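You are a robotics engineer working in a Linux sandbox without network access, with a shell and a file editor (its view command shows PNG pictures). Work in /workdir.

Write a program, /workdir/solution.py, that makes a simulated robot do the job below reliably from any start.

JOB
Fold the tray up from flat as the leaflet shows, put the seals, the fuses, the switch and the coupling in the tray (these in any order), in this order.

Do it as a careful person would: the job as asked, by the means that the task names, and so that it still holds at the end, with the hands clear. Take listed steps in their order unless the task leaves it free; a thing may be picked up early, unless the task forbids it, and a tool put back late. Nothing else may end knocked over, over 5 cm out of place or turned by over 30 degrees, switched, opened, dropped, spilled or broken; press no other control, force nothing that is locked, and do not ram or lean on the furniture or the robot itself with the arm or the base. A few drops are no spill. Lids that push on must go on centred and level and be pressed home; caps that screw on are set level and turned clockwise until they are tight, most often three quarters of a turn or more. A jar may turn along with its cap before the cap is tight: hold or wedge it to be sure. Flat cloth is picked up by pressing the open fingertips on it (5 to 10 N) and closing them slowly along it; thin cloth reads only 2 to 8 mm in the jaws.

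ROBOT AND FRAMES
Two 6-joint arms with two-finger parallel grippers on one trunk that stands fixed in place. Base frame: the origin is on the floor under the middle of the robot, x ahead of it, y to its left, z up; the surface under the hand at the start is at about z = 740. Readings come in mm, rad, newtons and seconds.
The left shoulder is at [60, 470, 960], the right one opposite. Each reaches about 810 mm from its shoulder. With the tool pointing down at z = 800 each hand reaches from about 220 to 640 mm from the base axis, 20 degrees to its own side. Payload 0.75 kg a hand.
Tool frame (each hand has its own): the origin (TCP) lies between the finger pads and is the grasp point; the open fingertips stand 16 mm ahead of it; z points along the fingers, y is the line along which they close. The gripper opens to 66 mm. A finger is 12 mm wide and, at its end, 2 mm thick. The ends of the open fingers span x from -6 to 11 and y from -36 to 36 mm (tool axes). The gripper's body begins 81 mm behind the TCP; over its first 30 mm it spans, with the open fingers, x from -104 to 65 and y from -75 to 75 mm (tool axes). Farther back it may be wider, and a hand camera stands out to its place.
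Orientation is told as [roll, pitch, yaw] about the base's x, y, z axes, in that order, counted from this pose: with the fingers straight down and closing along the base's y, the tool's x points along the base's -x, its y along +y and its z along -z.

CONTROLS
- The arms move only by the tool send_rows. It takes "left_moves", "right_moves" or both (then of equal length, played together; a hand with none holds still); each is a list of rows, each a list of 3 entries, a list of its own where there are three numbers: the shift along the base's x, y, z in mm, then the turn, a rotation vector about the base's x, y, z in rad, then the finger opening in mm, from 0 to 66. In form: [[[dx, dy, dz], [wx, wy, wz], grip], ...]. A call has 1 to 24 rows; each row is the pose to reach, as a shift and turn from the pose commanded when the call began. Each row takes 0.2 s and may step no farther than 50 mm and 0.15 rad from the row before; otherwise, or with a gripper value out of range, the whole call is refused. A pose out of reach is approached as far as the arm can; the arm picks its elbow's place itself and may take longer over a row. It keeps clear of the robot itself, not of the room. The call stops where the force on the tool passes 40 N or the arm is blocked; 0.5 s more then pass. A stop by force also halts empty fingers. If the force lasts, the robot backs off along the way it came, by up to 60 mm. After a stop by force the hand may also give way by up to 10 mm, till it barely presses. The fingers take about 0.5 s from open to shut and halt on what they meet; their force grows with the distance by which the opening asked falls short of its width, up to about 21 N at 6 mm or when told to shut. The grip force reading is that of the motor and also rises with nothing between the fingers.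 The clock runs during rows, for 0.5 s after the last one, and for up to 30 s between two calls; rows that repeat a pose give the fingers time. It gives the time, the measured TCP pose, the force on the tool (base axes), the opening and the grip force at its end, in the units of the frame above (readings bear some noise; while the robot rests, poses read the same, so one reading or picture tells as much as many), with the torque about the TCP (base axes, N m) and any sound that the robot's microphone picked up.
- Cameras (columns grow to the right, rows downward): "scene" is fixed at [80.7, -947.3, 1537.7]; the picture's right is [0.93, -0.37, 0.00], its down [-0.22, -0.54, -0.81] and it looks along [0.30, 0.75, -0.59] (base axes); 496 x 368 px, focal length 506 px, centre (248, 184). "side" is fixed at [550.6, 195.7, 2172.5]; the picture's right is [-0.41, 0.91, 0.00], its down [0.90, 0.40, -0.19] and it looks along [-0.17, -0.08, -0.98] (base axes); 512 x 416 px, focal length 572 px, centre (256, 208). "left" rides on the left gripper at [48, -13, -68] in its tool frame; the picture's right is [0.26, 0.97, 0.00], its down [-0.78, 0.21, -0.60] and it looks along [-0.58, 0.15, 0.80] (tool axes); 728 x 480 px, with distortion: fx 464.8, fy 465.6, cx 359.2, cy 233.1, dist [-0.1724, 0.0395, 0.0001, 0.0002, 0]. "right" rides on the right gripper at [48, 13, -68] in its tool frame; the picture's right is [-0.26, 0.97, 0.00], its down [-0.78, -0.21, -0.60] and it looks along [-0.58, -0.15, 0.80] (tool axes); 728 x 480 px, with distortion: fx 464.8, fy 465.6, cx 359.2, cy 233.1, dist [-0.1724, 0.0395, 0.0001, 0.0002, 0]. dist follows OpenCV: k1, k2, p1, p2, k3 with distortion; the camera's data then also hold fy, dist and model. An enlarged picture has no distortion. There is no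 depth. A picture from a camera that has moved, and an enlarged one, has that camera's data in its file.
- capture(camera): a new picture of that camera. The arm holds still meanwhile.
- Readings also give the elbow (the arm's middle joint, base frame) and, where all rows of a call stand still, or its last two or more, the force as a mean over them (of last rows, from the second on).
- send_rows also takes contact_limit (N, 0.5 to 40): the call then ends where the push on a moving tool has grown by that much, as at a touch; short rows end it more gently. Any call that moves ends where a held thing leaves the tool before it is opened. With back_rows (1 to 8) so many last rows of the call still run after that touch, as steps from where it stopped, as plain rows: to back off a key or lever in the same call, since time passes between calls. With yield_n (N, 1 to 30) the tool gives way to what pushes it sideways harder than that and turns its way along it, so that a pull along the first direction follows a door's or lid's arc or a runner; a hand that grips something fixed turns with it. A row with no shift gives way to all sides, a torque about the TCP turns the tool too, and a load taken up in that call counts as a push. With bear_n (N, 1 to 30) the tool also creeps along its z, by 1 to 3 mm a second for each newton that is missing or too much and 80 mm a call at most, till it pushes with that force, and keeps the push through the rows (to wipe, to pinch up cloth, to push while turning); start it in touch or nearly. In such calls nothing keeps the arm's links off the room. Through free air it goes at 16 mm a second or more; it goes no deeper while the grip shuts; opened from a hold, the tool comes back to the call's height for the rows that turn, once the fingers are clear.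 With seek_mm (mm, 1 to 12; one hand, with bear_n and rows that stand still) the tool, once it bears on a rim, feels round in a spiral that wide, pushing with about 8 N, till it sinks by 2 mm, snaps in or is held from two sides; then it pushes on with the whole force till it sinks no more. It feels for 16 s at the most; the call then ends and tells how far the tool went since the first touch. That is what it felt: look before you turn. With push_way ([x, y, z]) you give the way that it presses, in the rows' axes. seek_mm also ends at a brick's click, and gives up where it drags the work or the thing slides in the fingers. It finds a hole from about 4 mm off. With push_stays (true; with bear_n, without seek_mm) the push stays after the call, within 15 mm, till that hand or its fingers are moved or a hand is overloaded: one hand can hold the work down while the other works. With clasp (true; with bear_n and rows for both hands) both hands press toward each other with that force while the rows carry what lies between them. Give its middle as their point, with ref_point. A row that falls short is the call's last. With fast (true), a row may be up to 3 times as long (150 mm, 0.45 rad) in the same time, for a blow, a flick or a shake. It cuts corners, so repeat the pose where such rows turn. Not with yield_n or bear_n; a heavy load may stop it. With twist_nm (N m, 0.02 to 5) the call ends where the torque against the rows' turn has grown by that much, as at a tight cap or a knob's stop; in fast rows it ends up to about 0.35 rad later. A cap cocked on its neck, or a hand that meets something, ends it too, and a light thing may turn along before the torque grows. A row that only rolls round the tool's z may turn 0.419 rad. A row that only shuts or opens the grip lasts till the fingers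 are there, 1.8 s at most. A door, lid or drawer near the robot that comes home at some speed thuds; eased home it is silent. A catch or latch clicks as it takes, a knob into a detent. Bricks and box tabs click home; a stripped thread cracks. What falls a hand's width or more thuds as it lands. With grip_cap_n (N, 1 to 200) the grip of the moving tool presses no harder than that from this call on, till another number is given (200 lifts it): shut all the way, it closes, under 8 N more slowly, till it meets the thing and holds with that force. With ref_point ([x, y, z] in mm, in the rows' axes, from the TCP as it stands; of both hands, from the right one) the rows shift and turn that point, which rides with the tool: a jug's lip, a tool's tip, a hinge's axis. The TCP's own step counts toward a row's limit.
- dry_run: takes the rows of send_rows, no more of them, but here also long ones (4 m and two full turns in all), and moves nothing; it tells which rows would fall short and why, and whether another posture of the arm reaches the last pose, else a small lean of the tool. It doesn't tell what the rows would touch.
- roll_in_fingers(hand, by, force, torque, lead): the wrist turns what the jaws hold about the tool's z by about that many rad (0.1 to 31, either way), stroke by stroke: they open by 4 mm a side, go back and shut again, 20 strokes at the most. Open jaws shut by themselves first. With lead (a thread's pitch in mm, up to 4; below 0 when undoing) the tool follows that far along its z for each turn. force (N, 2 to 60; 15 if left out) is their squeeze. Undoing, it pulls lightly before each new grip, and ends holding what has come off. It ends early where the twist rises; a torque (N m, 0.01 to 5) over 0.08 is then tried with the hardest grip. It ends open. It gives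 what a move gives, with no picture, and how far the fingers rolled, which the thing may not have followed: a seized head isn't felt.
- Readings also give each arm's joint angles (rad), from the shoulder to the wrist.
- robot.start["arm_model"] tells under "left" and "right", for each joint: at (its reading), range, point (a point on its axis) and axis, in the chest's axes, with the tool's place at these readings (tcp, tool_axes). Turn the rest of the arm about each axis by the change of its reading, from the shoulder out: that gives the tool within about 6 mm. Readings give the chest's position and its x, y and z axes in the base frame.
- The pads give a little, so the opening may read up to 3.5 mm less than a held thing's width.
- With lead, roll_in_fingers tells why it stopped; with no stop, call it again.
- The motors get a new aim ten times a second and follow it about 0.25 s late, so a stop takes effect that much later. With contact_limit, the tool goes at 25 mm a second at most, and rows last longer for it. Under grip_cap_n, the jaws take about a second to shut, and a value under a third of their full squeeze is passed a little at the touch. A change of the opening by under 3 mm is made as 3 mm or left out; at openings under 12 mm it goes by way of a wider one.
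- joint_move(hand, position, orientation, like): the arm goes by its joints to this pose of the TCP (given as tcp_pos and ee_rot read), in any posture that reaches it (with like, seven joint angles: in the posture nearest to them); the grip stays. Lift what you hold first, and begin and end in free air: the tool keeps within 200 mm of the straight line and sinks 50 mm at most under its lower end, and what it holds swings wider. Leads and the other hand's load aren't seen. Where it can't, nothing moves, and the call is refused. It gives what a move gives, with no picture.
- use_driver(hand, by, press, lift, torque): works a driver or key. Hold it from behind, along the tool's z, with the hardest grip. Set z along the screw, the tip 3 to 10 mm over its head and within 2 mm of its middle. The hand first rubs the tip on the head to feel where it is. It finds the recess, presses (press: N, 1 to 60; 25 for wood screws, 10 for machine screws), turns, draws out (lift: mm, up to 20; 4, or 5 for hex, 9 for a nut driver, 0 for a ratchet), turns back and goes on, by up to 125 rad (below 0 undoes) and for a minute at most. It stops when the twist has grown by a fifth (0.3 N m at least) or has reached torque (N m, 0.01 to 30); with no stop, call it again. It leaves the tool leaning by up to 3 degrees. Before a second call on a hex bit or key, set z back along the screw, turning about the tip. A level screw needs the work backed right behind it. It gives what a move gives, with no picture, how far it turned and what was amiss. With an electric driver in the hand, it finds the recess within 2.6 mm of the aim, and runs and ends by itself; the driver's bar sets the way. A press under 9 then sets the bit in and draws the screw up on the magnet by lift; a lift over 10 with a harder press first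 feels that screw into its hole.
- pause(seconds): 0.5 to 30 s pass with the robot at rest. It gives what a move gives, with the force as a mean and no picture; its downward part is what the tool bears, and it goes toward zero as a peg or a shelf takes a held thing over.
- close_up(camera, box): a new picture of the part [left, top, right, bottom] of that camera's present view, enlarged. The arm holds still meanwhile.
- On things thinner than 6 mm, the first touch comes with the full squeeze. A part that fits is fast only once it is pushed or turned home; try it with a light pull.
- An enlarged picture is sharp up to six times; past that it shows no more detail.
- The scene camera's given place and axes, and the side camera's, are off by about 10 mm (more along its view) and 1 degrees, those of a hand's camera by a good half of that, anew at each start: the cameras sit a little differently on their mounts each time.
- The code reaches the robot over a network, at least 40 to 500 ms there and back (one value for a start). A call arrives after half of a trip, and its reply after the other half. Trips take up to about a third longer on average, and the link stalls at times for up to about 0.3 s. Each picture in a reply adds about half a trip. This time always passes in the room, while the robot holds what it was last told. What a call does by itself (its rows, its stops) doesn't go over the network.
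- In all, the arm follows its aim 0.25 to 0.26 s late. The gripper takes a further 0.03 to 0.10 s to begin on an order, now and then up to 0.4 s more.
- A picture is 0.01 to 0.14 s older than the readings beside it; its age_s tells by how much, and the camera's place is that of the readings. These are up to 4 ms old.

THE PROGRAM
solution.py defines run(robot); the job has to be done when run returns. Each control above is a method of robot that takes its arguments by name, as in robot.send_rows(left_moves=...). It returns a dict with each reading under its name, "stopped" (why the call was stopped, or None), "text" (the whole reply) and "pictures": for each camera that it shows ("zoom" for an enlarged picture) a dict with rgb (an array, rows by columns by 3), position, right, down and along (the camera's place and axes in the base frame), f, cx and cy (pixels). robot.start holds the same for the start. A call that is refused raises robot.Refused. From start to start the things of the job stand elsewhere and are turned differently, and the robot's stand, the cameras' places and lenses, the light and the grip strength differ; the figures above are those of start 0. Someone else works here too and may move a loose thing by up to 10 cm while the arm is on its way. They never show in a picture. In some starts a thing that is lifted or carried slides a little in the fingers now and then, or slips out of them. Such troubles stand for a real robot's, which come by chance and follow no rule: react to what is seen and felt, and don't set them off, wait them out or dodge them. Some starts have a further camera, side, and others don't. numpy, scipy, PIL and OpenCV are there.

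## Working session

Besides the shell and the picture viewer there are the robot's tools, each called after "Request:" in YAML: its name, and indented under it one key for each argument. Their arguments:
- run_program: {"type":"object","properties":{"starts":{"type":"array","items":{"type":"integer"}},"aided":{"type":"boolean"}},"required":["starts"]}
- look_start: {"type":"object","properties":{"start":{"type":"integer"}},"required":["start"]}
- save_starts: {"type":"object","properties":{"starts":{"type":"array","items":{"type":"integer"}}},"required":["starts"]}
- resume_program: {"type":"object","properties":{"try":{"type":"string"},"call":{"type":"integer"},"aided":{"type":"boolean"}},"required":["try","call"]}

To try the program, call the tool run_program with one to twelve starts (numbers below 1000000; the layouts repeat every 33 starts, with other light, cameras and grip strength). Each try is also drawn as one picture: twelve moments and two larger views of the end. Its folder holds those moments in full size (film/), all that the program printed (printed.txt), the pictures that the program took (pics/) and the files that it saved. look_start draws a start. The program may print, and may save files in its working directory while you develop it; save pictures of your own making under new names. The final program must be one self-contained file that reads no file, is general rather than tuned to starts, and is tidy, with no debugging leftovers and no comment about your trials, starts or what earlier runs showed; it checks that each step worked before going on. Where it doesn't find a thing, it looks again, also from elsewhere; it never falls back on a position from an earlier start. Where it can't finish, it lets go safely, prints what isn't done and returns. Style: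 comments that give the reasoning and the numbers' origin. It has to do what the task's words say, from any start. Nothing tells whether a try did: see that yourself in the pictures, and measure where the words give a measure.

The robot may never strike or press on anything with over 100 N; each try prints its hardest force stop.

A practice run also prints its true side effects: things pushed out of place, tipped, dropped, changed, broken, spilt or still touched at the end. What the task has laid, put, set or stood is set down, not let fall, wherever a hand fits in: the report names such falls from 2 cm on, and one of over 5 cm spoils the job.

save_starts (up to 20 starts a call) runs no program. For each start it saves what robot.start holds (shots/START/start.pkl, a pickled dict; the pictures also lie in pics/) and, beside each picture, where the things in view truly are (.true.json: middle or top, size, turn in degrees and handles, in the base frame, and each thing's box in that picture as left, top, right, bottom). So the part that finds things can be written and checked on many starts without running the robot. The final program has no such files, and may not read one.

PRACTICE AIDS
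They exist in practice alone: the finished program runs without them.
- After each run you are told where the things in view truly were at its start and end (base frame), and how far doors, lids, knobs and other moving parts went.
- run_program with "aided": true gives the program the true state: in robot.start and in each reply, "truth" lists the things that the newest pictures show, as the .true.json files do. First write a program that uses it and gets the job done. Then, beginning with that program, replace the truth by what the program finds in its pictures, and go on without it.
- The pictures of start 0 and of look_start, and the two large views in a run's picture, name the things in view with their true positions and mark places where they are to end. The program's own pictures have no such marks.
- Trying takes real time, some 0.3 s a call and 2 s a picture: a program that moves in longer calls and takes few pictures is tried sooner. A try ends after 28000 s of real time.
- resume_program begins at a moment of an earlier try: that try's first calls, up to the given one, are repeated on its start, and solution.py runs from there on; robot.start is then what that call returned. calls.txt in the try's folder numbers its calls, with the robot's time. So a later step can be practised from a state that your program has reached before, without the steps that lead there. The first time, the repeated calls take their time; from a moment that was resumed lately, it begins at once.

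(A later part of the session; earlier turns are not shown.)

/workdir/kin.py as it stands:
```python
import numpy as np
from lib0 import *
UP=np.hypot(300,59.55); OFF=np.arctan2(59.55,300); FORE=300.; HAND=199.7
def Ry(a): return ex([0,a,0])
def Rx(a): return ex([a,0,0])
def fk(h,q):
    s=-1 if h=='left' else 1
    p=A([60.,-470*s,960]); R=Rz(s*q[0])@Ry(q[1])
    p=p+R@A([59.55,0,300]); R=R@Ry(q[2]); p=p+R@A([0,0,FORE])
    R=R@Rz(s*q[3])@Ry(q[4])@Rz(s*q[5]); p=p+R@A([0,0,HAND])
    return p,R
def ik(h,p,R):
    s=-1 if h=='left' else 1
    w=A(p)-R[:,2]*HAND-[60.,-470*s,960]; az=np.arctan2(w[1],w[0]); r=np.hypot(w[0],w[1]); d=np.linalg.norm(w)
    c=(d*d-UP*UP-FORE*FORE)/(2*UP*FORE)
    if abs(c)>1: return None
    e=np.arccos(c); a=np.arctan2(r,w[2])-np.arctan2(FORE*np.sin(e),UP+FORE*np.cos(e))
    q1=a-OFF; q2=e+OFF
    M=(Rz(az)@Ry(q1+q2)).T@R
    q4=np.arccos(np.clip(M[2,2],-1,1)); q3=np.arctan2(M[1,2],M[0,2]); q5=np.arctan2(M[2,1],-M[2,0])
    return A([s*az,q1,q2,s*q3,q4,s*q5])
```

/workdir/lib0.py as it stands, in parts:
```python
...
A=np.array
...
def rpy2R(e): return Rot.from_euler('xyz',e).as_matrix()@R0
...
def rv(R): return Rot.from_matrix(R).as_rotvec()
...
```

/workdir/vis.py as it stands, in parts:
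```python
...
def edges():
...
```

```bash
cd /workdir; cat > a5.py <<'E'
from kin import *
import glob
np.set_printoptions(precision=2,suppress=True,linewidth=200)
def jac(h,q):
    p,R=fk(h,q); J=[]
    for j in range(6):
        p2,R2=fk(h,q+1e-5*np.eye(6)[j]); J.append(np.r_[(p2-p)/1e-2,rv(R2@R.T)/1e-5])
    return A(J)
X=[];Y=[];G=[];SG=[]
for f in sorted(glob.glob('runs/*/fr.pkl')):
  log=pickle.load(open(f,'rb'))
  for h in('left','right'):
    pq=None
    for l in log:
        if l['h']!=h: continue
        qc=ik(h,l['cp'],l['cR']); q=ik(h,A(l['r'][h+'_tcp_pos']),rpy2R(l['r'][h+'_ee_rot']))
        if l['tag']!='far':
            tau=jac(h,q)@np.r_[l['r'][h+'_wrist_force'],l['r'][h+'_torque']]
            p,R=fk(h,q); s=-1 if h=='left' else 1
            X.append(qc-q);Y.append(tau);G.append([1,np.sin(q[1]+OFF),np.sin(q[1]+q[2]),R[:,2]@[np.cos(q[0]),s*np.sin(q[0]),0]]);SG.append(np.sign(qc-pq))
        pq=qc
X,Y,G,SG=map(A,(X,Y,G,SG))
for j in range(6):
    M=np.c_[X[:,j],G if j in(1,2) else G[:,:1]]; c=np.linalg.lstsq(M,Y[:,j],rcond=None)[0]; print(j,c,(Y[:,j]-M@c).std().round(3),'tau+',Y[SG[:,j]>0,j].mean().round(2),Y[SG[:,j]>0,j].std().round(2),'tau-',Y[SG[:,j]<0,j].mean().round(2))
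for j in(1,2):
  for d in(1,-1):
    m=SG[:,j]==d; M=G[m][:,[0,1] if j==1 else [0]]; c=np.linalg.lstsq(M,X[m,j]*1000,rcond=None)[0]; print(j,d,c,(X[m,j]*1000-M@c).std())
E
python3 a5.py
```

```text
0 [-109.12    0.  ] 0.497 tau+ -0.47 0.43 tau- 0.5
1 [-44.76  -6.73  -0.87   8.41   3.71] 1.096 tau+ -0.58 1.22 tau- 1.48
2 [-326.3     2.34    0.79   -5.47   -1.13] 1.176 tau+ -2.39 1.09 tau- 2.63
3 [-11.57   0.02] 0.31 tau+ -0.12 0.27 tau- 0.17
4 [-19.46  -0.17] 1.431 tau+ -0.4 1.45 tau- 0.03
5 [0.01 0.  ] 0.051 tau+ 0.0 0.05 tau- -0.0
1 1 [ 2.11 -7.  ] 2.715673725493276
1 -1 [-22.57 -32.97] 2.4375078414347686
2 1 [2.12] 3.1625748203955317
2 -1 [-12.44] 2.8370355212371656
```

```bash
cd /workdir; mkdir -p src; cat > src/10_math.py <<'E'
import time

import cv2
import numpy as np
from scipy.ndimage import map_coordinates
from scipy.optimize import least_squares
from scipy.spatial.transform import Rotation

# ---------------------------------------------------------------- geometry

TABLE = 740.0
UP = np.array([0.0, 0.0, 1.0])
FINGERS_DOWN = np.diag([-1.0, 1.0, -1.0])  # the tool's axes at roll = pitch = yaw = 0
rad, deg, norm = np.radians, np.degrees, np.linalg.norm


class Failed(Exception):
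    """A step could not be done."""


def vec(*v):
    return np.array(v, float)


def unit(v):
    return np.asarray(v, float) / norm(v)


def turn(rotvec):
    return cv2.Rodrigues(np.asarray(rotvec, float))[0]


def rotvec(R):
    return Rotation.from_matrix(R).as_rotvec()


def rot_x(a):
    c, s = np.cos(a), np.sin(a)
    return np.array([[1, 0, 0], [0, c, -s], [0, s, c]])


def rot_y(a):
    c, s = np.cos(a), np.sin(a)
    return np.array([[c, 0, s], [0, 1, 0], [-s, 0, c]])


def rot_z(a):
    c, s = np.cos(a), np.sin(a)
    return np.array([[c, -s, 0], [s, c, 0], [0, 0, 1]])


def wrap(a, period=2 * np.pi):
    return (a + period / 2) % period - period / 2


def tool_axes(along, x_hint):
    """Tool orientation whose fingers point `along` and whose x is nearest to `x_hint`."""
    z = unit(along)
    x = unit(np.asarray(x_hint, float) - z * (z @ x_hint))
    return np.column_stack([x, np.cross(z, x), z])


E
cat > src/20_arm.py <<'E'
# ---------------------------------------------------------------- the arms

# Link sizes as robot.start["arm_model"] gives them; the fingertips stand 16 mm ahead of the TCP.
ELBOW = vec(59.55, 0, 300)
UPPER_ARM, ELBOW_BEND = norm(ELBOW), np.arctan2(ELBOW[0], ELBOW[2])
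FOREARM, HAND, TIP = 300.0, 199.7, 16.0
JOINT_LOW = vec(-3.0, -1.75, 0.45, -3.0, -1.78, -3.0)  # ranges, less a margin and the stretched elbow
JOINT_HIGH = vec(3.0, 1.15, 3.05, 3.0, 2.14, 3.0)
STIFFNESS = vec(130, 250, 250, 30, 40, 15) * 1000      # N mm per rad, from pressing on the bench


class Pose:
    """Where a hand is to be: the point `at` (tool axes, from the middle of the fingertips) goes to
    `point`; `push` is the force (N) that it is to put on what it touches there."""

    def __init__(self, point, R, gap=0.0, at=(0, 0, 0), push=(0, 0, 0)):
        self.R, self.gap, self.at = R, float(gap), vec(*at)
        self.point, self.push = vec(*point), vec(*push)

    @property
    def tip(self):
        return self.point - self.R @ self.at

    def but(self, shift=(0, 0, 0), gap=None, push=None):
        return Pose(self.point + shift, self.R, self.gap if gap is None else gap, self.at,
                    self.push if push is None else push)

    def toward(self, other, t):
        start = self.tip + self.R @ other.at
        return Pose(start + t * (other.point - start), turn(t * rotvec(other.R @ self.R.T)) @ self.R,
                    self.gap + t * (other.gap - self.gap), other.at, self.push + t * (other.push - self.push))


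class Arm:
    """One arm: its kinematics, its calibration and what its motors were last told."""

    def __init__(self, name):
        self.name = name
        self.side = 1 if name == "left" else -1
        self.shoulder = vec(60, 470 * self.side, 960)
        # Errors found by calibration: joint zeros (6), the hand camera's shift and turn on its
        # mount (3 + 3), and the shift and turn of the whole arm (3 + 3).
        self.errors = np.zeros(18)
        self.q = self.aim = self.told = self.goal = self.lag = None
        self.gap = 66.0

    def forward(self, q):
        """TCP and tool axes as the robot itself reckons them from joint angles."""
        m = -self.side
        R = rot_z(m * q[0]) @ rot_y(q[1])
        p = self.shoulder + R @ ELBOW
        R = R @ rot_y(q[2])
        p = p + R[:, 2] * FOREARM
        R = R @ rot_z(m * q[3]) @ rot_y(q[4]) @ rot_z(m * q[5])
        return p + R[:, 2] * HAND, R

    def inverse(self, p, R, near=None):
        """Joint angles for a TCP pose (elbow up; of the two wrists the one nearer to `near`), or None."""
        m = -self.side
        w = p - R[:, 2] * HAND - self.shoulder
        c = (w @ w - UPPER_ARM ** 2 - FOREARM ** 2) / (2 * UPPER_ARM * FOREARM)
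        if abs(c) > 1:
            return None
        bend, azimuth = np.arccos(c), np.arctan2(w[1], w[0])
        lean = np.arctan2(np.hypot(w[0], w[1]), w[2]) - np.arctan2(FOREARM * np.sin(bend), UPPER_ARM + FOREARM * c)
        M = (rot_z(azimuth) @ rot_y(lean + bend)).T @ R
        q = vec(m * azimuth, lean - ELBOW_BEND, bend + ELBOW_BEND, m * np.arctan2(M[1, 2], M[0, 2]),
                np.arccos(np.clip(M[2, 2], -1, 1)), m * np.arctan2(M[2, 1], -M[2, 0]))
        if near is not None and abs(q[3] - near[3]) > np.pi / 2:
            q[3:] = wrap(q[3] + np.pi), -q[4], wrap(q[5] + np.pi)
        return q

    def true_tool(self, q=None, errors=None):
        """Where the middle of the fingertips truly is, and the tool's true axes."""
        e = self.errors if errors is None else errors
        p, R = self.forward((self.q if q is None else q) + e[:6])
        B = turn(e[15:18])
        return self.shoulder + e[12:15] + B @ (p + R[:, 2] * TIP - self.shoulder), B @ R

    def joints_for(self, pose, near=None):
        """Joint readings at which the hand truly has this pose, or None if it is out of reach."""
        e = self.errors
        B = turn(-e[15:18])
        R = B @ pose.R
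        q = self.inverse(self.shoulder + B @ (pose.tip - e[12:15] - self.shoulder) - R[:, 2] * TIP, R, near)
        if q is None or (q < JOINT_LOW).any() or (q > JOINT_HIGH).any():
            return None
        return q - e[:6]

    def where(self, at=(0, 0, 0)):
        tip, R = self.true_tool()
        return tip + R @ at

    def slack(self, q):
        """How far the aim must lead each joint to move it backward and forward. Friction makes this
        dead band; at shoulder and elbow it is lopsided, as gravity helps one way."""
        reach = np.sin(q[1] + ELBOW_BEND)
        return (vec(-3.3, -22.6 - 33 * reach, -12.5, -3.5, -4, -3.5) / 1000,
                vec(3.3, 2.1 - 7 * reach, 2.1, 3.5, 4.5, 3.5) / 1000)

    def give(self, q, pose):
        """How far the aim must lie beyond each joint for the hand to push with pose.push."""
        if not pose.push.any():
            return np.zeros(6)
        points = [p + R @ (pose.at + TIP * UP) for p, R in map(self.forward, q + np.vstack([np.zeros(6), 1e-5 * np.eye(6)]))]
        return (np.array(points[1:]) - points[0]) / 1e-5 @ pose.push / STIFFNESS

    def aims_along(self, poses):
        """Motor aims that take the joints through these poses in spite of their friction."""
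        aims, q, lag = [], self.goal_q, self.lag
        for pose in poses:
            new = self.joints_for(pose, q)
            if new is None:
                raise Failed(f"the {self.name} hand can't reach {pose.tip.round()}")
            # The lead swings over to the other side of the band within 1/12 of the band's width.
            lag = np.clip(lag + 12 * (new - q), *self.slack(new))
            q = new
            aims.append((q + lag + self.give(q, pose), pose, q, lag))
        return aims


E
cat > src/30_rig.py <<'E'
class Rig:
    """The robot, moved in true coordinates."""

    def __init__(self, robot):
        self.robot = robot
        self.left, self.right = self.arms = Arm("left"), Arm("right")
        self.heard = []
        self.read(robot.start)

    def read(self, reply):
        self.reply = reply
        for arm in self.arms:
            if arm.name + "_tcp_pos" in reply:
                # The TCP reading is less noisy than the joints' own.
                R = Rotation.from_euler("xyz", reply[arm.name + "_ee_rot"]).as_matrix() @ FINGERS_DOWN
                joints = np.delete(reply[arm.name + "_joint angles"], 2)
                q = arm.inverse(vec(*reply[arm.name + "_tcp_pos"]), R, joints)
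                arm.q = q if q is not None and abs(q - joints).max() < 0.02 else joints
                arm.gap = reply[arm.name + "_finger_gap"]
                arm.force = vec(*reply[arm.name + "_wrist_force"])
        return reply

    def jump(self, arm, pose):
        """Move by the joints through free air. This also makes the motors' aim known exactly."""
        q = arm.joints_for(pose)
        if q is None:
            raise Failed(f"the {arm.name} hand can't reach {pose.tip.round()}")
        p, R = arm.forward(q)
        self.read(self.robot.joint_move(hand=arm.name, position=p.tolist(), like=np.insert(q, 2, 0).tolist(),
                                        orientation=Rotation.from_matrix(R @ FINGERS_DOWN).as_euler("xyz").tolist()))
        self.resync(arm, q, pose.gap if arm.goal is None else arm.goal.gap)

    def resync(self, arm, aim, gap):
        """Go on from where the arm has truly got to."""
        arm.aim, arm.goal_q, arm.lag = aim, arm.q, np.clip(aim - arm.q, *arm.slack(arm.q))
        arm.goal = Pose(*arm.true_tool(), gap)

    def move(self, ways, step=25.0, **options):
        """Take each arm through its list of poses, `step` mm a row; the n-th poses are reached
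        together. Returns why the robot stopped short, or None."""
        ways = {arm: way if isinstance(way, list) else [way] for arm, way in ways.items()}
        fine = {arm: [] for arm in ways}
        for i in range(max(map(len, ways.values()))):
            legs = {arm: (fine[arm][-1] if fine[arm] else arm.goal, way[min(i, len(way) - 1)])
                    for arm, way in ways.items()}
            # A turn counts as the arc that it makes 220 mm out, about the hand's length.
            size = max(max(norm(b.tip - a.tip), 220 * norm(rotvec(b.R @ a.R.T))) for a, b in legs.values())
            n = max(1, int(np.ceil(size / step - 1e-6)))
            for arm, (a, b) in legs.items():
                fine[arm] += [a.toward(b, k / n) for k in range(1, n + 1)]
        return self.play({arm: arm.aims_along(poses) for arm, poses in fine.items()}, **options)

    def play(self, aims, **options):
        rows = []
        last = {arm: arm.aim for arm in aims}
        for i in range(len(next(iter(aims.values())))):
            parts = 1  # a row may step 50 mm and 0.15 rad at most
            for arm in aims:
                (p, R), (p2, R2) = arm.forward(last[arm]), arm.forward(aims[arm][i][0])
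                parts = max(parts, int(max(norm(p2 - p) / 45, norm(rotvec(R2 @ R.T)) / 0.14)) + 1)
            rows += [{arm: (last[arm] + (aims[arm][i][0] - last[arm]) * k / parts, *aims[arm][i][1:]) for arm in aims}
                     for k in range(1, parts + 1)]
            last = {arm: aims[arm][i][0] for arm in aims}
        for i in range(0, len(rows), 24):
            batch, moves = rows[i:i + 24], {}
            for arm in aims:
                p0, R0 = arm.forward(arm.aim)
                moves[arm.name + "_moves"] = [[(p - p0).tolist(), rotvec(R @ R0.T).tolist(), row[arm][1].gap]
                                              for row in batch for p, R in [arm.forward(row[arm][0])]]
            reply = self.read(self.robot.send_rows(**moves, **options))
            self.heard.append(reply["text"])
            for arm in aims:
                arm.aim, arm.goal, arm.goal_q, arm.lag = batch[-1][arm]
            if reply["stopped"]:
                for arm in aims:
                    self.resync(arm, arm.q, arm.goal.gap)
                return reply["stopped"]
        return None

    def settle(self, arm, within=0.7, tries=3, axes=(0, 1, 2)):
        """Nudge a hand in free air till it is where it was sent."""
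        for _ in range(tries):
            if norm((arm.where(arm.goal.at) - arm.goal.point)[list(axes)]) < within:
                break
            miss = arm.goal_q - arm.q
            low, high = arm.slack(arm.q)
            # A joint that has to go on is led by what it lacks; one that has to go back crosses the band.
            lead = arm.aim - arm.q
            lag = np.where(miss > 0, np.maximum(lead, high), np.minimum(lead, low))
            lag = np.where(abs(miss) < 0.0008, arm.aim - arm.goal_q, lag)
            self.play({arm: [(arm.goal_q + lag, arm.goal, arm.goal_q, lag)]})

    def look(self, camera):
        return View(self.read(self.robot.capture(camera=camera))["pictures"][camera], self, camera)


E
cat > src/40_vision.py <<'E'
# ---------------------------------------------------------------- pictures

class View:
    """A picture with its camera. A hand camera's place follows from the arm's calibration."""

    def __init__(self, picture, rig, camera):
        self.data, self.rgb, self.camera = picture, picture["rgb"], camera
        self.place = vec(*picture["position"])
        self.axes = Rotation.from_matrix(np.column_stack([picture[k] for k in ("right", "down", "along")])).as_matrix()
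        self.arm = next((arm for arm in rig.arms if arm.name == camera), None)
        if self.arm:
            self.q = self.arm.q
            p, R = self.arm.forward(self.q)
            self.mount = R.T @ (self.place - p) - TIP * UP, R.T @ self.axes
            self.place, self.axes = self.pose_with(self.arm.errors)

    def pose_with(self, errors):
        tip, R = self.arm.true_tool(self.q, errors)
        return tip + R @ (self.mount[0] + errors[6:9]), R @ turn(errors[9:12]) @ self.mount[1]

    def pixels(self, points, place=None, axes=None):
        """Pixels of points in the base frame (far off the picture for those behind the camera)."""
        d = self.data
        c = (points - (self.place if place is None else place)) @ (self.axes if axes is None else axes)
        depth = np.maximum(c[..., 2], 1e-3)
        x, y = c[..., 0] / depth, c[..., 1] / depth
        if "dist" in d:
            k, r = d["dist"], np.minimum(x * x + y * y, 1.6)
            f = 1 + k[0] * r + k[1] * r * r + k[4] * r ** 3
            x, y = x * f + 2 * k[2] * x * y + k[3] * (r + 2 * x * x), y * f + k[2] * (r + 2 * y * y) + 2 * k[3] * x * y
        return np.stack([d["cx"] + d["f"] * x, d["cy"] + d.get("fy", d["f"]) * y], -1)

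    def rays(self, pixels):
        d = self.data
        K = np.array([[d["f"], 0, d["cx"]], [0, d.get("fy", d["f"]), d["cy"]], [0, 0, 1]])
        xy = cv2.undistortPoints(np.asarray(pixels, float).reshape(-1, 1, 2), K, vec(*d.get("dist", [0] * 5)))[:, 0]
        return np.c_[xy, np.ones(len(xy))] @ self.axes.T

    def on_plane(self, pixels, z):
        rays = self.rays(pixels)
        return self.place + rays * ((z - self.place[2]) / rays[:, 2:])


# ---------------------------------------------------------------- the blank

# Tray frame: origin on the bench under the middle of the floor, y along the tray, x across it, away
# from the robot. Sizes are measured in rectified pictures of the flat blank.
CARD = 3.0
HALF_WIDTH, HALF_LENGTH, WALL = 66.5, 108.2, 53.0
OUTLINE = [(119.3, 0), (119.3, 105.5), (117.3, 105.5), (114.8, 142.3), (101.6, 167.4), (73.5, 167.4), (69.8, 163.5),
           (68, 162), (64, 162), (61, 219), (48, 219), (46, 222), (24, 222), (22, 219), (0, 219)]
SLOT = [(21.1, 99.7), (21.1, 104.4), (48.7, 104.4), (48.7, 99.7)]


def blank_edges():
    """Points on the flat blank's top edges: place, outward normal, and whether it is a fine cut."""
    lines = [(OUTLINE[i], OUTLINE[i + 1], 0) for i in (0, 2, 3, 4, 8, 9, 13)]
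    lines += [(SLOT[i], SLOT[(i + 1) % 4], 1) for i in range(4)]
    lines += [((69.8, 160), (69.8, 108), 1), ((68, 116), (68, 160), 1)]
    rows = []
    for mirror in ((1, 1), (1, -1), (-1, 1), (-1, -1)):
        for a, b, fine in lines:
            a, d = vec(*a), vec(*b) - a
            n = max(1, int(norm(d) / 3))
            rows += [[*(a + d * (i + 0.5) / n) * mirror, CARD, *unit([d[1], -d[0]]) * mirror, 0, fine] for i in range(n)]
    rows = np.array(rows)
    return rows[:, :3], rows[:, 3:6], rows[:, 6] > 0


EDGE_POINTS, EDGE_NORMALS, EDGE_FINE = blank_edges()


class Frame:
    """The tray's place on the bench."""

    def __init__(self, x, y, yaw):
        self.numbers, self.yaw = vec(x, y, yaw), yaw
        self.origin, self.R = vec(x, y, TABLE), rot_z(yaw)

    def at(self, *p):
        return self.origin + np.asarray(p[0] if len(p) == 1 else p, float) @ self.R.T

    def way(self, *v):
        return np.asarray(v[0] if len(v) == 1 else v, float) @ self.R.T

    def local(self, p):
        return (p - self.origin) @ self.R


class Sighting:
    """Edges of the blank found in one picture: model points, the pixels they lie at, and the normals there."""

    def __init__(self, view):
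        self.view = view
        rgb = view.rgb.astype(np.float32)
        # Red less blue is high on the card's face, and low on the bench and on the card's dark cut edges.
        self.brown = cv2.GaussianBlur(rgb[..., 0] - rgb[..., 2], (0, 0), 0.7)
        self.level = np.percentile(self.brown, 97)
        light = rgb.max(-1)
        dark = (light < 0.42 * np.percentile(light, 80)) & (self.brown < 0.3 * self.level)
        self.hidden = cv2.dilate(cv2.morphologyEx(dark.astype(np.uint8), cv2.MORPH_OPEN, np.ones((15, 15))), np.ones((11, 11)))

    def search(self, tray, place, axes, reach):
        use = ~EDGE_FINE if reach > 10 else np.ones(len(EDGE_FINE), bool)
        points, normals = EDGE_POINTS[use], EDGE_NORMALS[use]
        uv, beside, out = (self.view.pixels(tray.at(points + d), place, axes) for d in (0, np.cross(UP, normals), normals))
        h, w = self.brown.shape
        ok = (uv > 4).all(1) & (uv < (w - 4, h - 4)).all(1)
        points, uv, n, out = points[ok], uv[ok], (beside - uv)[ok, ::-1] * (1, -1), (out - uv)[ok]
        n *= (np.sign((n * out).sum(1)) / norm(n, axis=1))[:, None]
        s = np.arange(-reach - 1, reach + 1.01, 0.5)
        line = uv[:, None] + s[:, None] * n[:, None] - 0.5
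        profile = map_coordinates(self.brown, [line[..., 1], line[..., 0]], order=1, mode="nearest")
        fall, s = profile[:, :-4] - profile[:, 4:], s[2:-2]
        i, r = np.clip(fall.argmax(1), 1, len(s) - 2), np.arange(len(uv))
        a, b, c = fall[r, i - 1], fall[r, i], fall[r, i + 1]
        found = uv + (s[i] + 0.5 * np.clip((a - c) / np.minimum(a - 2 * b + c, -1e-6) / 2, -1, 1))[:, None] * n
        cell = np.clip(found.astype(int), 0, (w - 1, h - 1))
        ok = (b > 0.18 * self.level) & (self.hidden[cell[:, 1], cell[:, 0]] == 0)
        self.points, self.found, self.normals = points[ok], found[ok], n[ok]

    def misses(self, tray, place, axes):
        return ((self.view.pixels(tray.at(self.points), place, axes) - self.found) * self.normals).sum(1)

    def fit_camera(self, tray, reaches=(40, 25, 12, 6, 3, 2)):
        """Find the camera's pose against the blank. Returns whether the outline fits."""
        place, axes = self.view.place, self.view.axes
        x = np.zeros(6)
        for reach in reaches:
            self.search(tray, place + x[:3], turn(x[3:]) @ axes, reach)
            if len(self.points) < 25:
                return False
            prior = max(1, reach / 4) / vec(20, 20, 20, 0.08, 0.08, 0.08)
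            fit = least_squares(lambda x: np.r_[self.misses(tray, place + x[:3], turn(x[3:]) @ axes), x * prior], x,
                                loss="cauchy", f_scale=max(0.4, reach / 6), x_scale=[1, 1, 1, 0.005, 0.005, 0.005])
            x = fit.x
        # The camera's pose in the tray's frame, and a weight that tells how well each part of it is known.
        self.place, self.axes = tray.local(place + x[:3]), tray.R.T @ turn(x[3:]) @ axes
        J = fit.jac[:-6] @ np.kron(np.eye(2), tray.R)
        floor = np.diag(vec(0.3, 0.3, 0.3, 0.0015, 0.0015, 0.0015) ** 2)
        self.weight = np.linalg.cholesky(np.linalg.inv(np.linalg.inv(J.T @ J + np.diag(prior ** 2) / 100) + floor)).T
        self.miss = np.median(abs(fit.fun[:-6]))
        return self.miss < 0.45

    def pose_miss(self, tray, errors):
        place, axes = self.view.pose_with(errors)
        return self.weight @ np.r_[tray.local(place) - self.place, rotvec(tray.R.T @ axes @ self.axes.T)]


# What the task says of the errors: joints some degrees, camera mounts about 6 mm and 0.6 degrees.
ERROR_SIZES = vec(0.02, 0.01, 0.01, 0.05, 0.03, 0.03, 6, 6, 6, 0.012, 0.012, 0.012, 1.5, 1.5, 1.5, 0.003, 0.003, 0.003)


def calibrate(rig, sightings, tray):
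    """Fit both arms' errors and the blank's place to hand-camera sightings of the blank at rest."""
    def misses(x):
        errors = dict(zip(rig.arms, x[3:].reshape(2, 18) * ERROR_SIZES))
        frame = Frame(*tray.numbers + x[:3] * (10, 10, 0.05))
        return np.concatenate([s.pose_miss(frame, errors[s.view.arm]) for s in sightings] + [x[:3] / 3, x[3:]])
    fit = least_squares(misses, np.r_[0, 0, 0, rig.left.errors / ERROR_SIZES, rig.right.errors / ERROR_SIZES],
                        loss="soft_l1", f_scale=2)
    rig.left.errors, rig.right.errors = fit.x[3:].reshape(2, 18) * ERROR_SIZES
    return Frame(*tray.numbers + fit.x[:3] * (10, 10, 0.05)), np.sqrt(np.mean(fit.fun[:6 * len(sightings)] ** 2))


E
cat > src/dev.py <<'E'
import pickle
np.set_printoptions(precision=1,suppress=True,linewidth=170)
LOG=open('log.txt','w')
def say(*a): print(*a,file=LOG,flush=True)
TRUTH={}
def truth_of(r):
    for t in r.get('truth',[]) or []: TRUTH[t['name']]=t
def true_tray():
    t=TRUTH; c=t['tray']['centre']; return Frame(c[0],c[1],wrap(rad(t['tray']['yaw']+90),np.pi))
def zoom(rig,c,P,half):
    v=View(START[c],rig,c); u,w=v.pixels(P); k=half*v.data['f']/((P-v.place)@v.axes[:,2]); H,W=v.rgb.shape[:2]
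    r=rig.robot.close_up(camera=c,box=[int(x) for x in(max(0,u-k*W/H),max(0,w-k),min(W,u+k*W/H),min(H,w+k))]); truth_of(r); return r
def angles(rig,tray,tag='',cam='side',half=220,P=(0,0,20)):
    old=dict(TRUTH); r=zoom(rig,cam,tray.at(*P),half); t={x['name']:x for x in r['truth']}
    tt=TRUTH['tray']; say('   ##',tag,'t%.0f'%rig.reply['t'],tt['centre'],tt['yaw'],tt.get('tilt'),' '.join('%s=%.0f'%(''.join(w[0] for w in n.split()[1:]),v['now']) for n,v in sorted(t.items()) if 'now' in v and abs(v['now'])>.4))
def tell(rig,arm,tray,tag=''):
    g=arm.goal; say('  ',tag,arm.name[0],'at',tray.local(arm.where(g.at)),'want',tray.local(g.point),'F',tray.R.T@arm.force,'gap',arm.gap,rig.reply['stopped'] or '',[l for l in rig.reply['text'].split('\n') if 'sound' in l or 'click' in l] or '')
def leaning(az,tilt,roll=0):
    "fingers lean by tilt toward azimuth az; hand camera underneath/behind at roll 0"
    return rot_z(az)@rot_y(-tilt)@FINGERS_DOWN@rot_z(roll)
def boot(robot):
    global START
    START=robot.start['pictures']; truth_of(robot.start); rig=Rig(robot); tray=true_tray()
    for arm in rig.arms: rig.jump(arm,Pose((310,330*arm.side,930),leaning(-.5*arm.side,0),66))
    S=[]
    for arm in rig.arms:
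        s=arm.side
        for az,tilt,roll,h in((1.0,.1,.6,150),(1.5,.45,0,110),(.3,.3,-.8,130),(1.0,.5,0,90),(1.2,0,-.4,120)):
            R=leaning(-az*s,tilt,roll*s); d=R@vec(-.3,0,.95); p=tray.at(0,s*110,0)+d*h/d[2]; p[0]=max(p[0],290)
            rig.move({arm:Pose(p,R,66)},30); sg=Sighting(rig.look(arm.name)); ok=sg.fit_camera(tray)
            if ok: S.append(sg)
            else: say('no fit')
        rig.move({arm:Pose((310,330*s,900),leaning(-.5*s,0),66)},30)
    tray,rms=calibrate(rig,S,tray); say('cal',tray.numbers*(1,1,57.3),rms,true_tray().numbers*(1,1,57.3))
    for arm in rig.arms: say(arm.errors/ERROR_SIZES); rig.resync(arm,arm.aim,66)
    return rig,tray
def save_state(rig,tray): pickle.dump(dict(arms=[a.__dict__ for a in rig.arms],tray=tray.numbers,START=START,TRUTH=TRUTH),open('state.pkl','wb'))
E
cat > e.py <<'E'
def run(robot):
    rig,tray=boot(robot); L,R=rig.arms; save_state(rig,tray)
    data=[]; rng=np.random.default_rng(0)
    for arm,P,tilt in((L,(380,300),0),(L,(330,290),.7),(R,(420,-270),.3)):
        Rt=leaning(-.6*arm.side,tilt); p=Pose((*P,770),Rt,0)
        rig.move({arm:p.but((0,0,40))}); rig.move({arm:p},10); tell(rig,arm,tray,'arr'); rig.settle(arm); tell(rig,arm,tray,'settled')
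        for z in(26,28,30,32,34): rig.move({arm:p.but((0,0,-z))},4); tell(rig,arm,tray)
        p=p.but((0,0,-30))
        for f in[(0,0,-10),(0,0,-20),(6,0,-20),(-6,0,-20),(0,6,-20),(0,-6,-20),(0,0,-20),(0,0,-10),(0,0,-5)]:
            rig.move({arm:p.but(push=f)}); tell(rig,arm,tray,str(f)); data.append((arm.name,arm.aim,arm.q,arm.force,rig.reply[arm.name+'_torque']))
        rig.move({arm:p.but((0,0,100))})
    pickle.dump(data,open('press.pkl','wb'))
E
cat > b.sh <<'E'
cd /workdir; cat src/[0-9]*.py src/dev.py e.py > solution.py; python3 -m py_compile solution.py
E
sh b.sh
```

```text
(no output)
```

Request:
run_program:
  starts: [28]
  aided: true

```text
start 28: the program crashed; ended at 38 s after 24 calls; force stops 0; side effects: none; picture: runs/008_start28/film.png
truly, at the start (base frame, mm): tray middle [336.0, 2.0, 741.0], turned -93.0 degrees; seals middle [235.0, 368.0, 751.0], turned 68.0 degrees; tray inside top [340.0, 1.0, 743.0], turned -93.0 degrees; fuses middle [249.0, -272.0, 750.0], turned 147.0 degrees; switch middle [467.0, 201.0, 752.0], turned -29.0 degrees; coupling middle [213.0, -202.0, 755.0], turned -114.0 degrees; tray right front ear middle [237.0, -127.0, 741.0], turned to 0.0 degrees (shut 90.0, open 0.0); tray right outer wall middle [328.0, -133.0, 741.0], turned to 0.0 degrees (shut 90.0, open 0.0); tray left outer wall middle [344.0, 136.0, 741.0], turned to 0.0 degrees (shut 90.0, open 0.0); tray left wall top middle [345.0, 166.0, 741.0], turned to 0.0 degrees (shut 90.0, open 0.0); tray left inner wall middle [347.0, 195.0, 741.0], turned to 0.0 degrees (shut 90.0, open 0.0); tray front wall middle [243.0, 7.0, 741.0], turned to 0.0 degrees (shut 90.0, open 0.0); tray right wall top middle [326.0, -163.0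, 741.0], turned to 0.0 degrees (shut 90.0, open 0.0); tray left front ear middle [252.0, 141.0, 741.0], turned to 0.0 degrees (shut 90.0, open 0.0); tray right inner wall middle [325.0, -192.0, 741.0], turned to 0.0 degrees (shut 90.0, open 0.0); tray left back ear middle [435.0, 130.0, 741.0], turned to 0.0 degrees (shut 90.0, open 0.0)
truly, at the end (base frame, mm): tray middle [336.0, 2.0, 741.0], turned -93.0 degrees; seals middle [235.0, 368.0, 751.0], turned 68.0 degrees; tray inside top [340.0, 1.0, 743.0], turned -93.0 degrees; fuses middle [249.0, -272.0, 750.0], turned 147.0 degrees; switch middle [467.0, 201.0, 752.0], turned -29.0 degrees; coupling middle [213.0, -202.0, 755.0], turned -114.0 degrees; tray left inner wall middle [347.0, 195.0, 741.0], turned to 0.0 degrees (shut 90.0, open 0.0); tray right inner wall middle [325.0, -192.0, 741.0], turned to 0.0 degrees (shut 90.0, open 0.0); tray left wall top middle [345.0, 166.0, 741.0], turned to 0.0 degrees (shut 90.0, open 0.0); tray right wall top middle [326.0, -163.0, 741.0], turned to 0.0 degrees (shut 90.0, open 0.0); tray left front ear middle [252.0, 141.0, 741.0], turned to 0.0 degrees (shut 90.0, open 0.0); tray left outer wall middle [344.0, 136.0, 741.0], turned to 0.0 degrees (shut 90.0, open 0.0); tray right outer wall middle [328.0, -133.0, 741.0], turned to 0.0 degrees (shut 90.0, open 0.0); tray right front ear middle [237.0, -127.0, 741.0], turned to 0.0 degrees (shut 90.0, open 0.0); tray right back ear middle [420.0, -138.0, 741.0], turned to 0.0 degrees (shut 90.0, open 0.0); tray left back ear middle [435.0, 130.0, 741.0], turned to 0.0 degrees (shut 90.0, open 0.0)
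truly, parts that move: tray right front ear turns from 90 (shut) to 0 (open) degrees: 0 at the start, 0 to 0 on the way, 0 at the end; tray right outer wall turns from 90 (shut) to 0 (open) degrees: 0 at the start, 0 to 0 on the way, 0 at the end; tray left outer wall turns from 90 (shut) to 0 (open) degrees: 0 at the start, 0 to 0 on the way, 0 at the end; tray left wall top turns from 90 (shut) to 0 (open) degrees: 0 at the start, 0 to 0 on the way, 0 at the end; tray left inner wall turns from 90 (shut) to 0 (open) degrees: 0 at the start, 0 to 0 on the way, 0 at the end; tray front wall turns from 90 (shut) to 0 (open) degrees: 0 at the start, 0 to 0 on the way, 0 at the end; tray right wall top turns from 90 (shut) to 0 (open) degrees: 0 at the start, 0 to 0 on the way, 0 at the end; tray left front ear turns from 90 (shut) to 0 (open) degrees: 0 at the start, 0 to 0 on the way, 0 at the end
Traceback (most recent call last):
  File "solution.py", line 483, in run
    rig,tray=boot(robot); L,R=rig.arms; save_state(rig,tray)
                                        ~~~~~~~~~~^^^^^^^^^^
  File "solution.py", line 481, in save_state
    def save_state(rig,tray): pickle.dump(dict(arms=[a.__dict__ for a in rig.arms],tray=tray.numbers,START=START,TRUTH=TRUTH),open('state.pkl','wb'))
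                              ~~~~~~~~~~~^^^^^^^^^^^^^^^^^^^^^^^^^^^^^^^^^^^^^^^^^^^^^^^^^^^^^^^^^^^^^^^^^^^^^^^^^^^^^^^^^^^^^^^^^^^^^^^^^^^^^^^^^^^^
_pickle.PicklingError: Can't pickle <class '<run_path>.Pose'>: import of module '<run_path>' failed
```

```bash
cd /workdir; d=$(ls -d runs/*|tail -1); cat $d/log.txt
```

```text
cal [338.9  -2.8  -3.9] 0.4578597175116487 [336.   2.  -3.]
[ 0.3  0.2  0.2  0.2 -1.5 -1.1 -1.1  0.5  1.6  0.4 -0.   0.4 -0.  -0.5  0.4  0.3 -0.1 -0. ]
[-0.   0.2  0.2 -0.9  0.3  1.1 -0.1  0.9  0.4  0.1  0.1  0.3  0.   0.5  0.3 -0.6 -0.6 -0. ]
```

```bash
cd /workdir; python3 - <<'E'
s=open('src/dev.py').read()
s=s[:s.index('def save_state')]
s=s.replace("START=robot.start['pictures']; truth_of(robot.start); rig=Rig(robot)","robot=Counter(robot,0); START=robot.start['pictures']; truth_of(robot.start); rig=Rig(robot)")
s+='''
class Counter:
    def __init__(s,r,n): s.r=r; s.n=n; s.start=r.start; s.Refused=r.Refused
    def __getattr__(s,k):
        f=getattr(s.r,k)
        def g(**kw):
            s.n+=1; r=f(**kw); truth_of(r); return r
        return g
def ckpt(name,rig,tray,**more):
    rig.read(rig.robot.pause(seconds=0.5))
    arms=[{k:(v.__dict__ if isinstance(v,Pose) else v) for k,v in a.__dict__.items()} for a in rig.arms]
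    st={c:{k:(v if k!='rgb' else np.zeros(v.shape[:2]+(0,))) for k,v in p.items()} for c,p in START.items()}
    pickle.dump(dict(arms=arms,tray=tray.numbers,START=st,TRUTH=TRUTH,n=rig.robot.n,more=more),open(name+'.ck','wb')); say('CKPT',name,'call',rig.robot.n)
def resume(robot):
    global START
    import base64
    d=pickle.loads(base64.b64decode(CK)); rig=Rig(Counter(robot,d['n'])); START=d['START']; TRUTH.update(d['TRUTH'])
    for a,s in zip(rig.arms,d['arms']):
        a.__dict__.update(s); g=Pose((0,0,0),np.eye(3)); g.__dict__.update(s['goal']); a.goal=g
    rig.read(robot.start); rig.more=d['more']
    return rig,Frame(*d['tray'])
'''
open('src/dev.py','w').write(s)
E
cat > b.sh <<'E'
# usage: sh b.sh [checkpoint file]  -> solution.py = src + dev + e.py
cd /workdir; cat src/[0-9]*.py src/dev.py e.py > solution.py
if [ -n "$1" ]; then echo "CK='$(base64 -w0 $1)'" >> solution.py; fi
python3 -m py_compile solution.py
E
sed -i "s/save_state(rig,tray)/ckpt('cal',rig,tray)/" e.py; sh b.sh
```

```text
(no output)
```

Request:
run_program:
  starts: [28]
  aided: true

```text
start 28: the program crashed; ended at 66 s after 48 calls; force stops 0; side effects: none; picture: runs/009_start28/film.png
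truly, at the start (base frame, mm): tray middle [336.0, 2.0, 741.0], turned -93.0 degrees; seals middle [235.0, 368.0, 751.0], turned 68.0 degrees; tray inside top [340.0, 1.0, 743.0], turned -93.0 degrees; fuses middle [249.0, -272.0, 750.0], turned 147.0 degrees; switch middle [467.0, 201.0, 752.0], turned -29.0 degrees; coupling middle [213.0, -202.0, 755.0], turned -114.0 degrees; tray right front ear middle [237.0, -127.0, 741.0], turned to 0.0 degrees (shut 90.0, open 0.0); tray right outer wall middle [328.0, -133.0, 741.0], turned to 0.0 degrees (shut 90.0, open 0.0); tray left outer wall middle [344.0, 136.0, 741.0], turned to 0.0 degrees (shut 90.0, open 0.0); tray left wall top middle [345.0, 166.0, 741.0], turned to 0.0 degrees (shut 90.0, open 0.0); tray left inner wall middle [347.0, 195.0, 741.0], turned to 0.0 degrees (shut 90.0, open 0.0); tray front wall middle [243.0, 7.0, 741.0], turned to 0.0 degrees (shut 90.0, open 0.0); tray right wall top middle [326.0, -163.0, 741.0], turned to 0.0 degrees (shut 90.0, open 0.0); tray left front ear middle [252.0, 141.0, 741.0], turned to 0.0 degrees (shut 90.0, open 0.0); tray right inner wall middle [325.0, -192.0, 741.0], turned to 0.0 degrees (shut 90.0, open 0.0); tray left back ear middle [435.0, 130.0, 741.0], turned to 0.0 degrees (shut 90.0, open 0.0)
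truly, at the end (base frame, mm): tray middle [336.0, 2.0, 741.0], turned -93.0 degrees; seals middle [235.0, 368.0, 751.0], turned 68.0 degrees; tray inside top [340.0, 1.0, 743.0], turned -93.0 degrees; fuses middle [249.0, -272.0, 750.0], turned 147.0 degrees; switch middle [467.0, 201.0, 752.0], turned -29.0 degrees; coupling middle [213.0, -202.0, 755.0], turned -114.0 degrees; tray left inner wall middle [347.0, 195.0, 741.0], turned to 0.0 degrees (shut 90.0, open 0.0); tray left wall top middle [345.0, 166.0, 741.0], turned to 0.0 degrees (shut 90.0, open 0.0); tray left outer wall middle [344.0, 136.0, 741.0], turned to 0.0 degrees (shut 90.0, open 0.0); tray left front ear middle [252.0, 141.0, 741.0], turned to 0.0 degrees (shut 90.0, open 0.0); tray right inner wall middle [325.0, -192.0, 741.0], turned to 0.0 degrees (shut 90.0, open 0.0); tray left back ear middle [435.0, 130.0, 741.0], turned to 0.0 degrees (shut 90.0, open 0.0); tray right wall top middle [326.0, -163.0, 741.0], turned to 0.0 degrees (shut 90.0, open 0.0); tray right outer wall middle [328.0, -133.0, 741.0], turned to 0.0 degrees (shut 90.0, open 0.0); tray right front ear middle [237.0, -127.0, 741.0], turned to 0.0 degrees (shut 90.0, open 0.0); tray right back ear middle [420.0, -138.0, 741.0], turned to 0.0 degrees (shut 90.0, open 0.0)
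truly, parts that move: tray right front ear turns from 90 (shut) to 0 (open) degrees: 0 at the start, 0 to 0 on the way, 0 at the end; tray right outer wall turns from 90 (shut) to 0 (open) degrees: 0 at the start, 0 to 0 on the way, 0 at the end; tray left outer wall turns from 90 (shut) to 0 (open) degrees: 0 at the start, 0 to 0 on the way, 0 at the end; tray left wall top turns from 90 (shut) to 0 (open) degrees: 0 at the start, 0 to 0 on the way, 0 at the end; tray left inner wall turns from 90 (shut) to 0 (open) degrees: 0 at the start, 0 to 0 on the way, 0 at the end; tray front wall turns from 90 (shut) to 0 (open) degrees: 0 at the start, 0 to 0 on the way, 0 at the end; tray right wall top turns from 90 (shut) to 0 (open) degrees: 0 at the start, 0 to 0 on the way, 0 at the end; tray left front ear turns from 90 (shut) to 0 (open) degrees: 0 at the start, 0 to 0 on the way, 0 at the end
Traceback (most recent call last):
  File "solution.py", line 507, in run
    rig.move({arm:p.but((0,0,40))}); rig.move({arm:p},10); tell(rig,arm,tray,'arr'); rig.settle(arm); tell(rig,arm,tray,'settled')
                                                                                     ~~~~~~~~~~^^^^^
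  File "solution.py", line 274, in settle
    self.play({arm: [(arm.goal_q + lag, arm.goal, arm.goal_q, lag)]})
    ~~~~~~~~~^^^^^^^^^^^^^^^^^^^^^^^^^^^^^^^^^^^^^^^^^^^^^^^^^^^^^^^^
  File "solution.py", line 253, in play
    reply = self.read(self.robot.send_rows(**moves, **options))
                      ~~~~~~~~~~~~~~~~~~~~^^^^^^^^^^^^^^^^^^^^
  File "solution.py", line 487, in g
    s.n+=1; r=f(**kw); truth_of(r); return r
              ~^^^^^^
Refused: row 6 steps farther than a row can; nothing moved
```

```bash
cd /workdir; d=$(ls -d runs/*|tail -1); cat $d/log.txt | cut -c1-170; tail -1 $d/calls.txt; grep -n pause $d/calls.txt
```

```text
cal [338.5  -2.8  -3.9] 0.42526732876268863 [336.   2.  -3.]
[ 0.3  0.1  0.3  0.2 -1.5 -1.1 -1.1  0.5  1.6  0.4 -0.   0.4 -0.  -0.5  0.4  0.4 -0.3 -0. ]
[ 0.   0.1  0.3 -0.9  0.3  1.2 -0.1  0.9  0.4  0.1  0.1  0.3  0.   0.5  0.4 -0.5 -0.7  0. ]
CKPT cal call 25
   arr l at [ 21.6 305.4  30.9] want [ 20.8 304.9  30. ] F [ 2.1 -0.9  4.9] gap 0.0  
   settled l at [ 22.2 304.2  32.2] want [ 20.8 304.9  30. ] F [-5.4  3.1  4.3] gap 0.0  
    l at [ 20.7 305.1   5. ] want [ 20.8 304.9   4. ] F [ 3.  -1.1  5.1] gap 0.0  
    l at [ 19.8 305.5   1.9] want [ 20.8 304.9   2. ] F [-0.9  0.9  5. ] gap 0.0  
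    l at [ 19.5 305.7   0.1] want [ 20.8 304.9   0. ] F [-2.8  1.4  5.4] gap 0.0  
    l at [ 19.5 305.8  -0.3] want [ 20.8 304.9  -2. ] F [-7.4  4.2 11.7] gap 0.0  
    l at [ 19.6 305.8  -0.3] want [ 20.8 304.9  -4. ] F [-12.5   7.1  15.3] gap 0.0  
   (0, 0, -10) l at [ 19.3 305.8  -0.4] want [ 20.8 304.9   0. ] F [ 7.9 -2.4 -4.9] gap 0.0  
   (0, 0, -20) l at [ 18.5 306.1  -0.5] want [ 20.8 304.9   0. ] F [12.7 -4.5  3.8] gap 0.0  
   (6, 0, -20) l at [ 20.1 305.7  -0.6] want [ 20.8 304.9   0. ] F [-0.3 -2.3  8.5] gap 0.0  
   (-6, 0, -20) l at [ 13.2 306.5  -0.5] want [ 20.8 304.9   0. ] F [11.3 -1.9  2.6] gap 0.0  
   (0, 6, -20) l at [ 13.4 309.   -0.5] want [ 20.8 304.9   0. ] F [ 2.  -6.9  4.4] gap 0.0  
   (0, -6, -20) l at [ 13.8 307.6  -0.5] want [ 20.8 304.9   0. ] F [1.3 5.6 2. ] gap 0.0  
   (0, 0, -20) l at [ 14.8 304.3  -0.5] want [ 20.8 304.9   0. ] F [-4.2 -0.3  3.2] gap 0.0  
   (0, 0, -10) l at [ 14.9 305.   -0.4] want [ 20.8 304.9   0. ] F [-3.4 -0.1 -3.6] gap 0.0  
   (0, 0, -5) l at [ 15.2 305.2  -0.2] want [ 20.8 304.9   0. ] F [-2.3  0.3 -5. ] gap 0.0  
   arr l at [-18.5 301.7  73. ] want [-28.4 291.5  30. ] F [ 4.8 -0.3 -0.5] gap 0.0  
47 65.2 s send_rows
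25:25 39.3 s pause
```

```bash
cd /workdir; python3 - <<'E'
s=open('src/20_arm.py').read()
s=s.replace("JOINT_LOW = vec(-3.0, -1.75, 0.45, -3.0, -1.78, -3.0)  # ranges, less a margin and the stretched elbow","JOINT_LOW = vec(-3.0, -1.75, 0.45, -2.2, 0.2, -3.0)    # ranges, less a stretched elbow or wrist")
s=s.replace("JOINT_HIGH = vec(3.0, 1.15, 3.05, 3.0, 2.14, 3.0)","JOINT_HIGH = vec(3.0, 1.15, 3.05, 2.2, 2.14, 3.0)")
s=s.replace('''    def inverse(self, p, R, near=None):
        """Joint angles for a TCP pose (elbow up; of the two wrists the one nearer to `near`), or None."""''','''    def inverse(self, p, R):
        """Joint angles for a TCP pose (elbow up, wrist bent down), or None."""''')
s=s.replace("        q = vec(m * azimuth","        return vec(m * azimuth").replace("                np.arccos(np.clip(M[2, 2]","                   np.arccos(np.clip(M[2, 2]")
s=s.replace('''        if near is not None and abs(q[3] - near[3]) > np.pi / 2:
            q[3:] = wrap(q[3] + np.pi), -q[4], wrap(q[5] + np.pi)
        return q
''','')
s=s.replace("def joints_for(self, pose, near=None)","def joints_for(self, pose)").replace("* TIP, R, near)","* TIP, R)").replace("self.joints_for(pose, q)","self.joints_for(pose)")
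s=s.replace("aims, q, lag = [], self.goal_q, self.lag","aims, q, lag, give = [], self.goal_q, self.lag, self.give(self.goal_q, self.goal)")
s=s.replace('''            lag = np.clip(lag + 12 * (new - q), *self.slack(new))
            q = new
            aims.append((q + lag + self.give(q, pose), pose, q, lag))''','''            new_give = self.give(new, pose)
            lag = np.clip(lag + 12 * (new - q + new_give - give), *self.slack(new))
            q, give = new, new_give
            aims.append((q + lag + give, pose, q, lag))''')
open('src/20_arm.py','w').write(s)
s=open('src/30_rig.py').read()
s=s.replace("R, joints)","R)")
open('src/30_rig.py','w').write(s)
E
cat > e.py <<'E'
def run(robot):
    rig,tray=resume(robot); L,R=rig.arms
    data=[]
    for arm,P,tilt in((L,(380,300),0),(R,(470,-270),.35)):
        Rt=leaning(-.5*arm.side,tilt); p=Pose((*P,770),Rt,0)
        rig.move({arm:p.but((0,0,40))}); rig.move({arm:p},10)
        p=p.but((0,0,-30)); rig.move({arm:p},4)
        for f in[(0,0,0),(0,0,-10),(0,0,-20),(6,0,-20),(-6,0,-20),(0,6,-20),(0,-6,-20),(0,0,-20),(0,0,-10),(0,0,-5)]:
            rig.move({arm:p.but(push=f)}); tell(rig,arm,tray,str(f)); data.append((arm.name,arm.aim,arm.q,arm.force,rig.reply[arm.name+'_torque']))
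        rig.move({arm:p.but((0,0,100))})
    pickle.dump(data,open('press.pkl','wb'))
    h=Pose(tray.at(0,-60,3),leaning(1.0,.25),0)
    rig.move({R:h.but((0,0,60))}); rig.move({R:h.but((0,0,6))},10); rig.move({R:[h,h.but(push=(0,0,-15))]},3); tell(rig,R,tray,'hold')
    Rt=tool_axes(tray.way(.25,-np.sin(.4),-np.cos(.4)),tray.way(-1,0,0))
    at=(0,20*np.sign(-Rt[2,1]),0)
    P=lambda y,z,f=(0,0,0):Pose(tray.at(0,y,z),Rt,40,at,tray.way(*f))
    rig.move({L:[P(232,60),P(232,12)]}); rig.move({L:P(230,.5)},3); tell(rig,L,tray,'down')
    def look(t=''):
        tell(rig,L,tray,t); rig.look('left'); angles(rig,tray,'','scene',90,(0,170,30))
    rig.move({L:P(219,.5)},2); look('edge')
    rig.move({L:P(219,.5,(0,-6,0))},2); look('push')
    for y,z in((217,8),(213,20),(200,35),(170,45),(140,45),(110,45),(80,40),(60,30)):
        rig.move({L:P(y,z,(0,-4*(z<25),0))},3); look()
    rig.move({L:P(240,45)},8); look('back')
E
sh b.sh runs/009_start28/cal.ck
```

```text
(no output)
```

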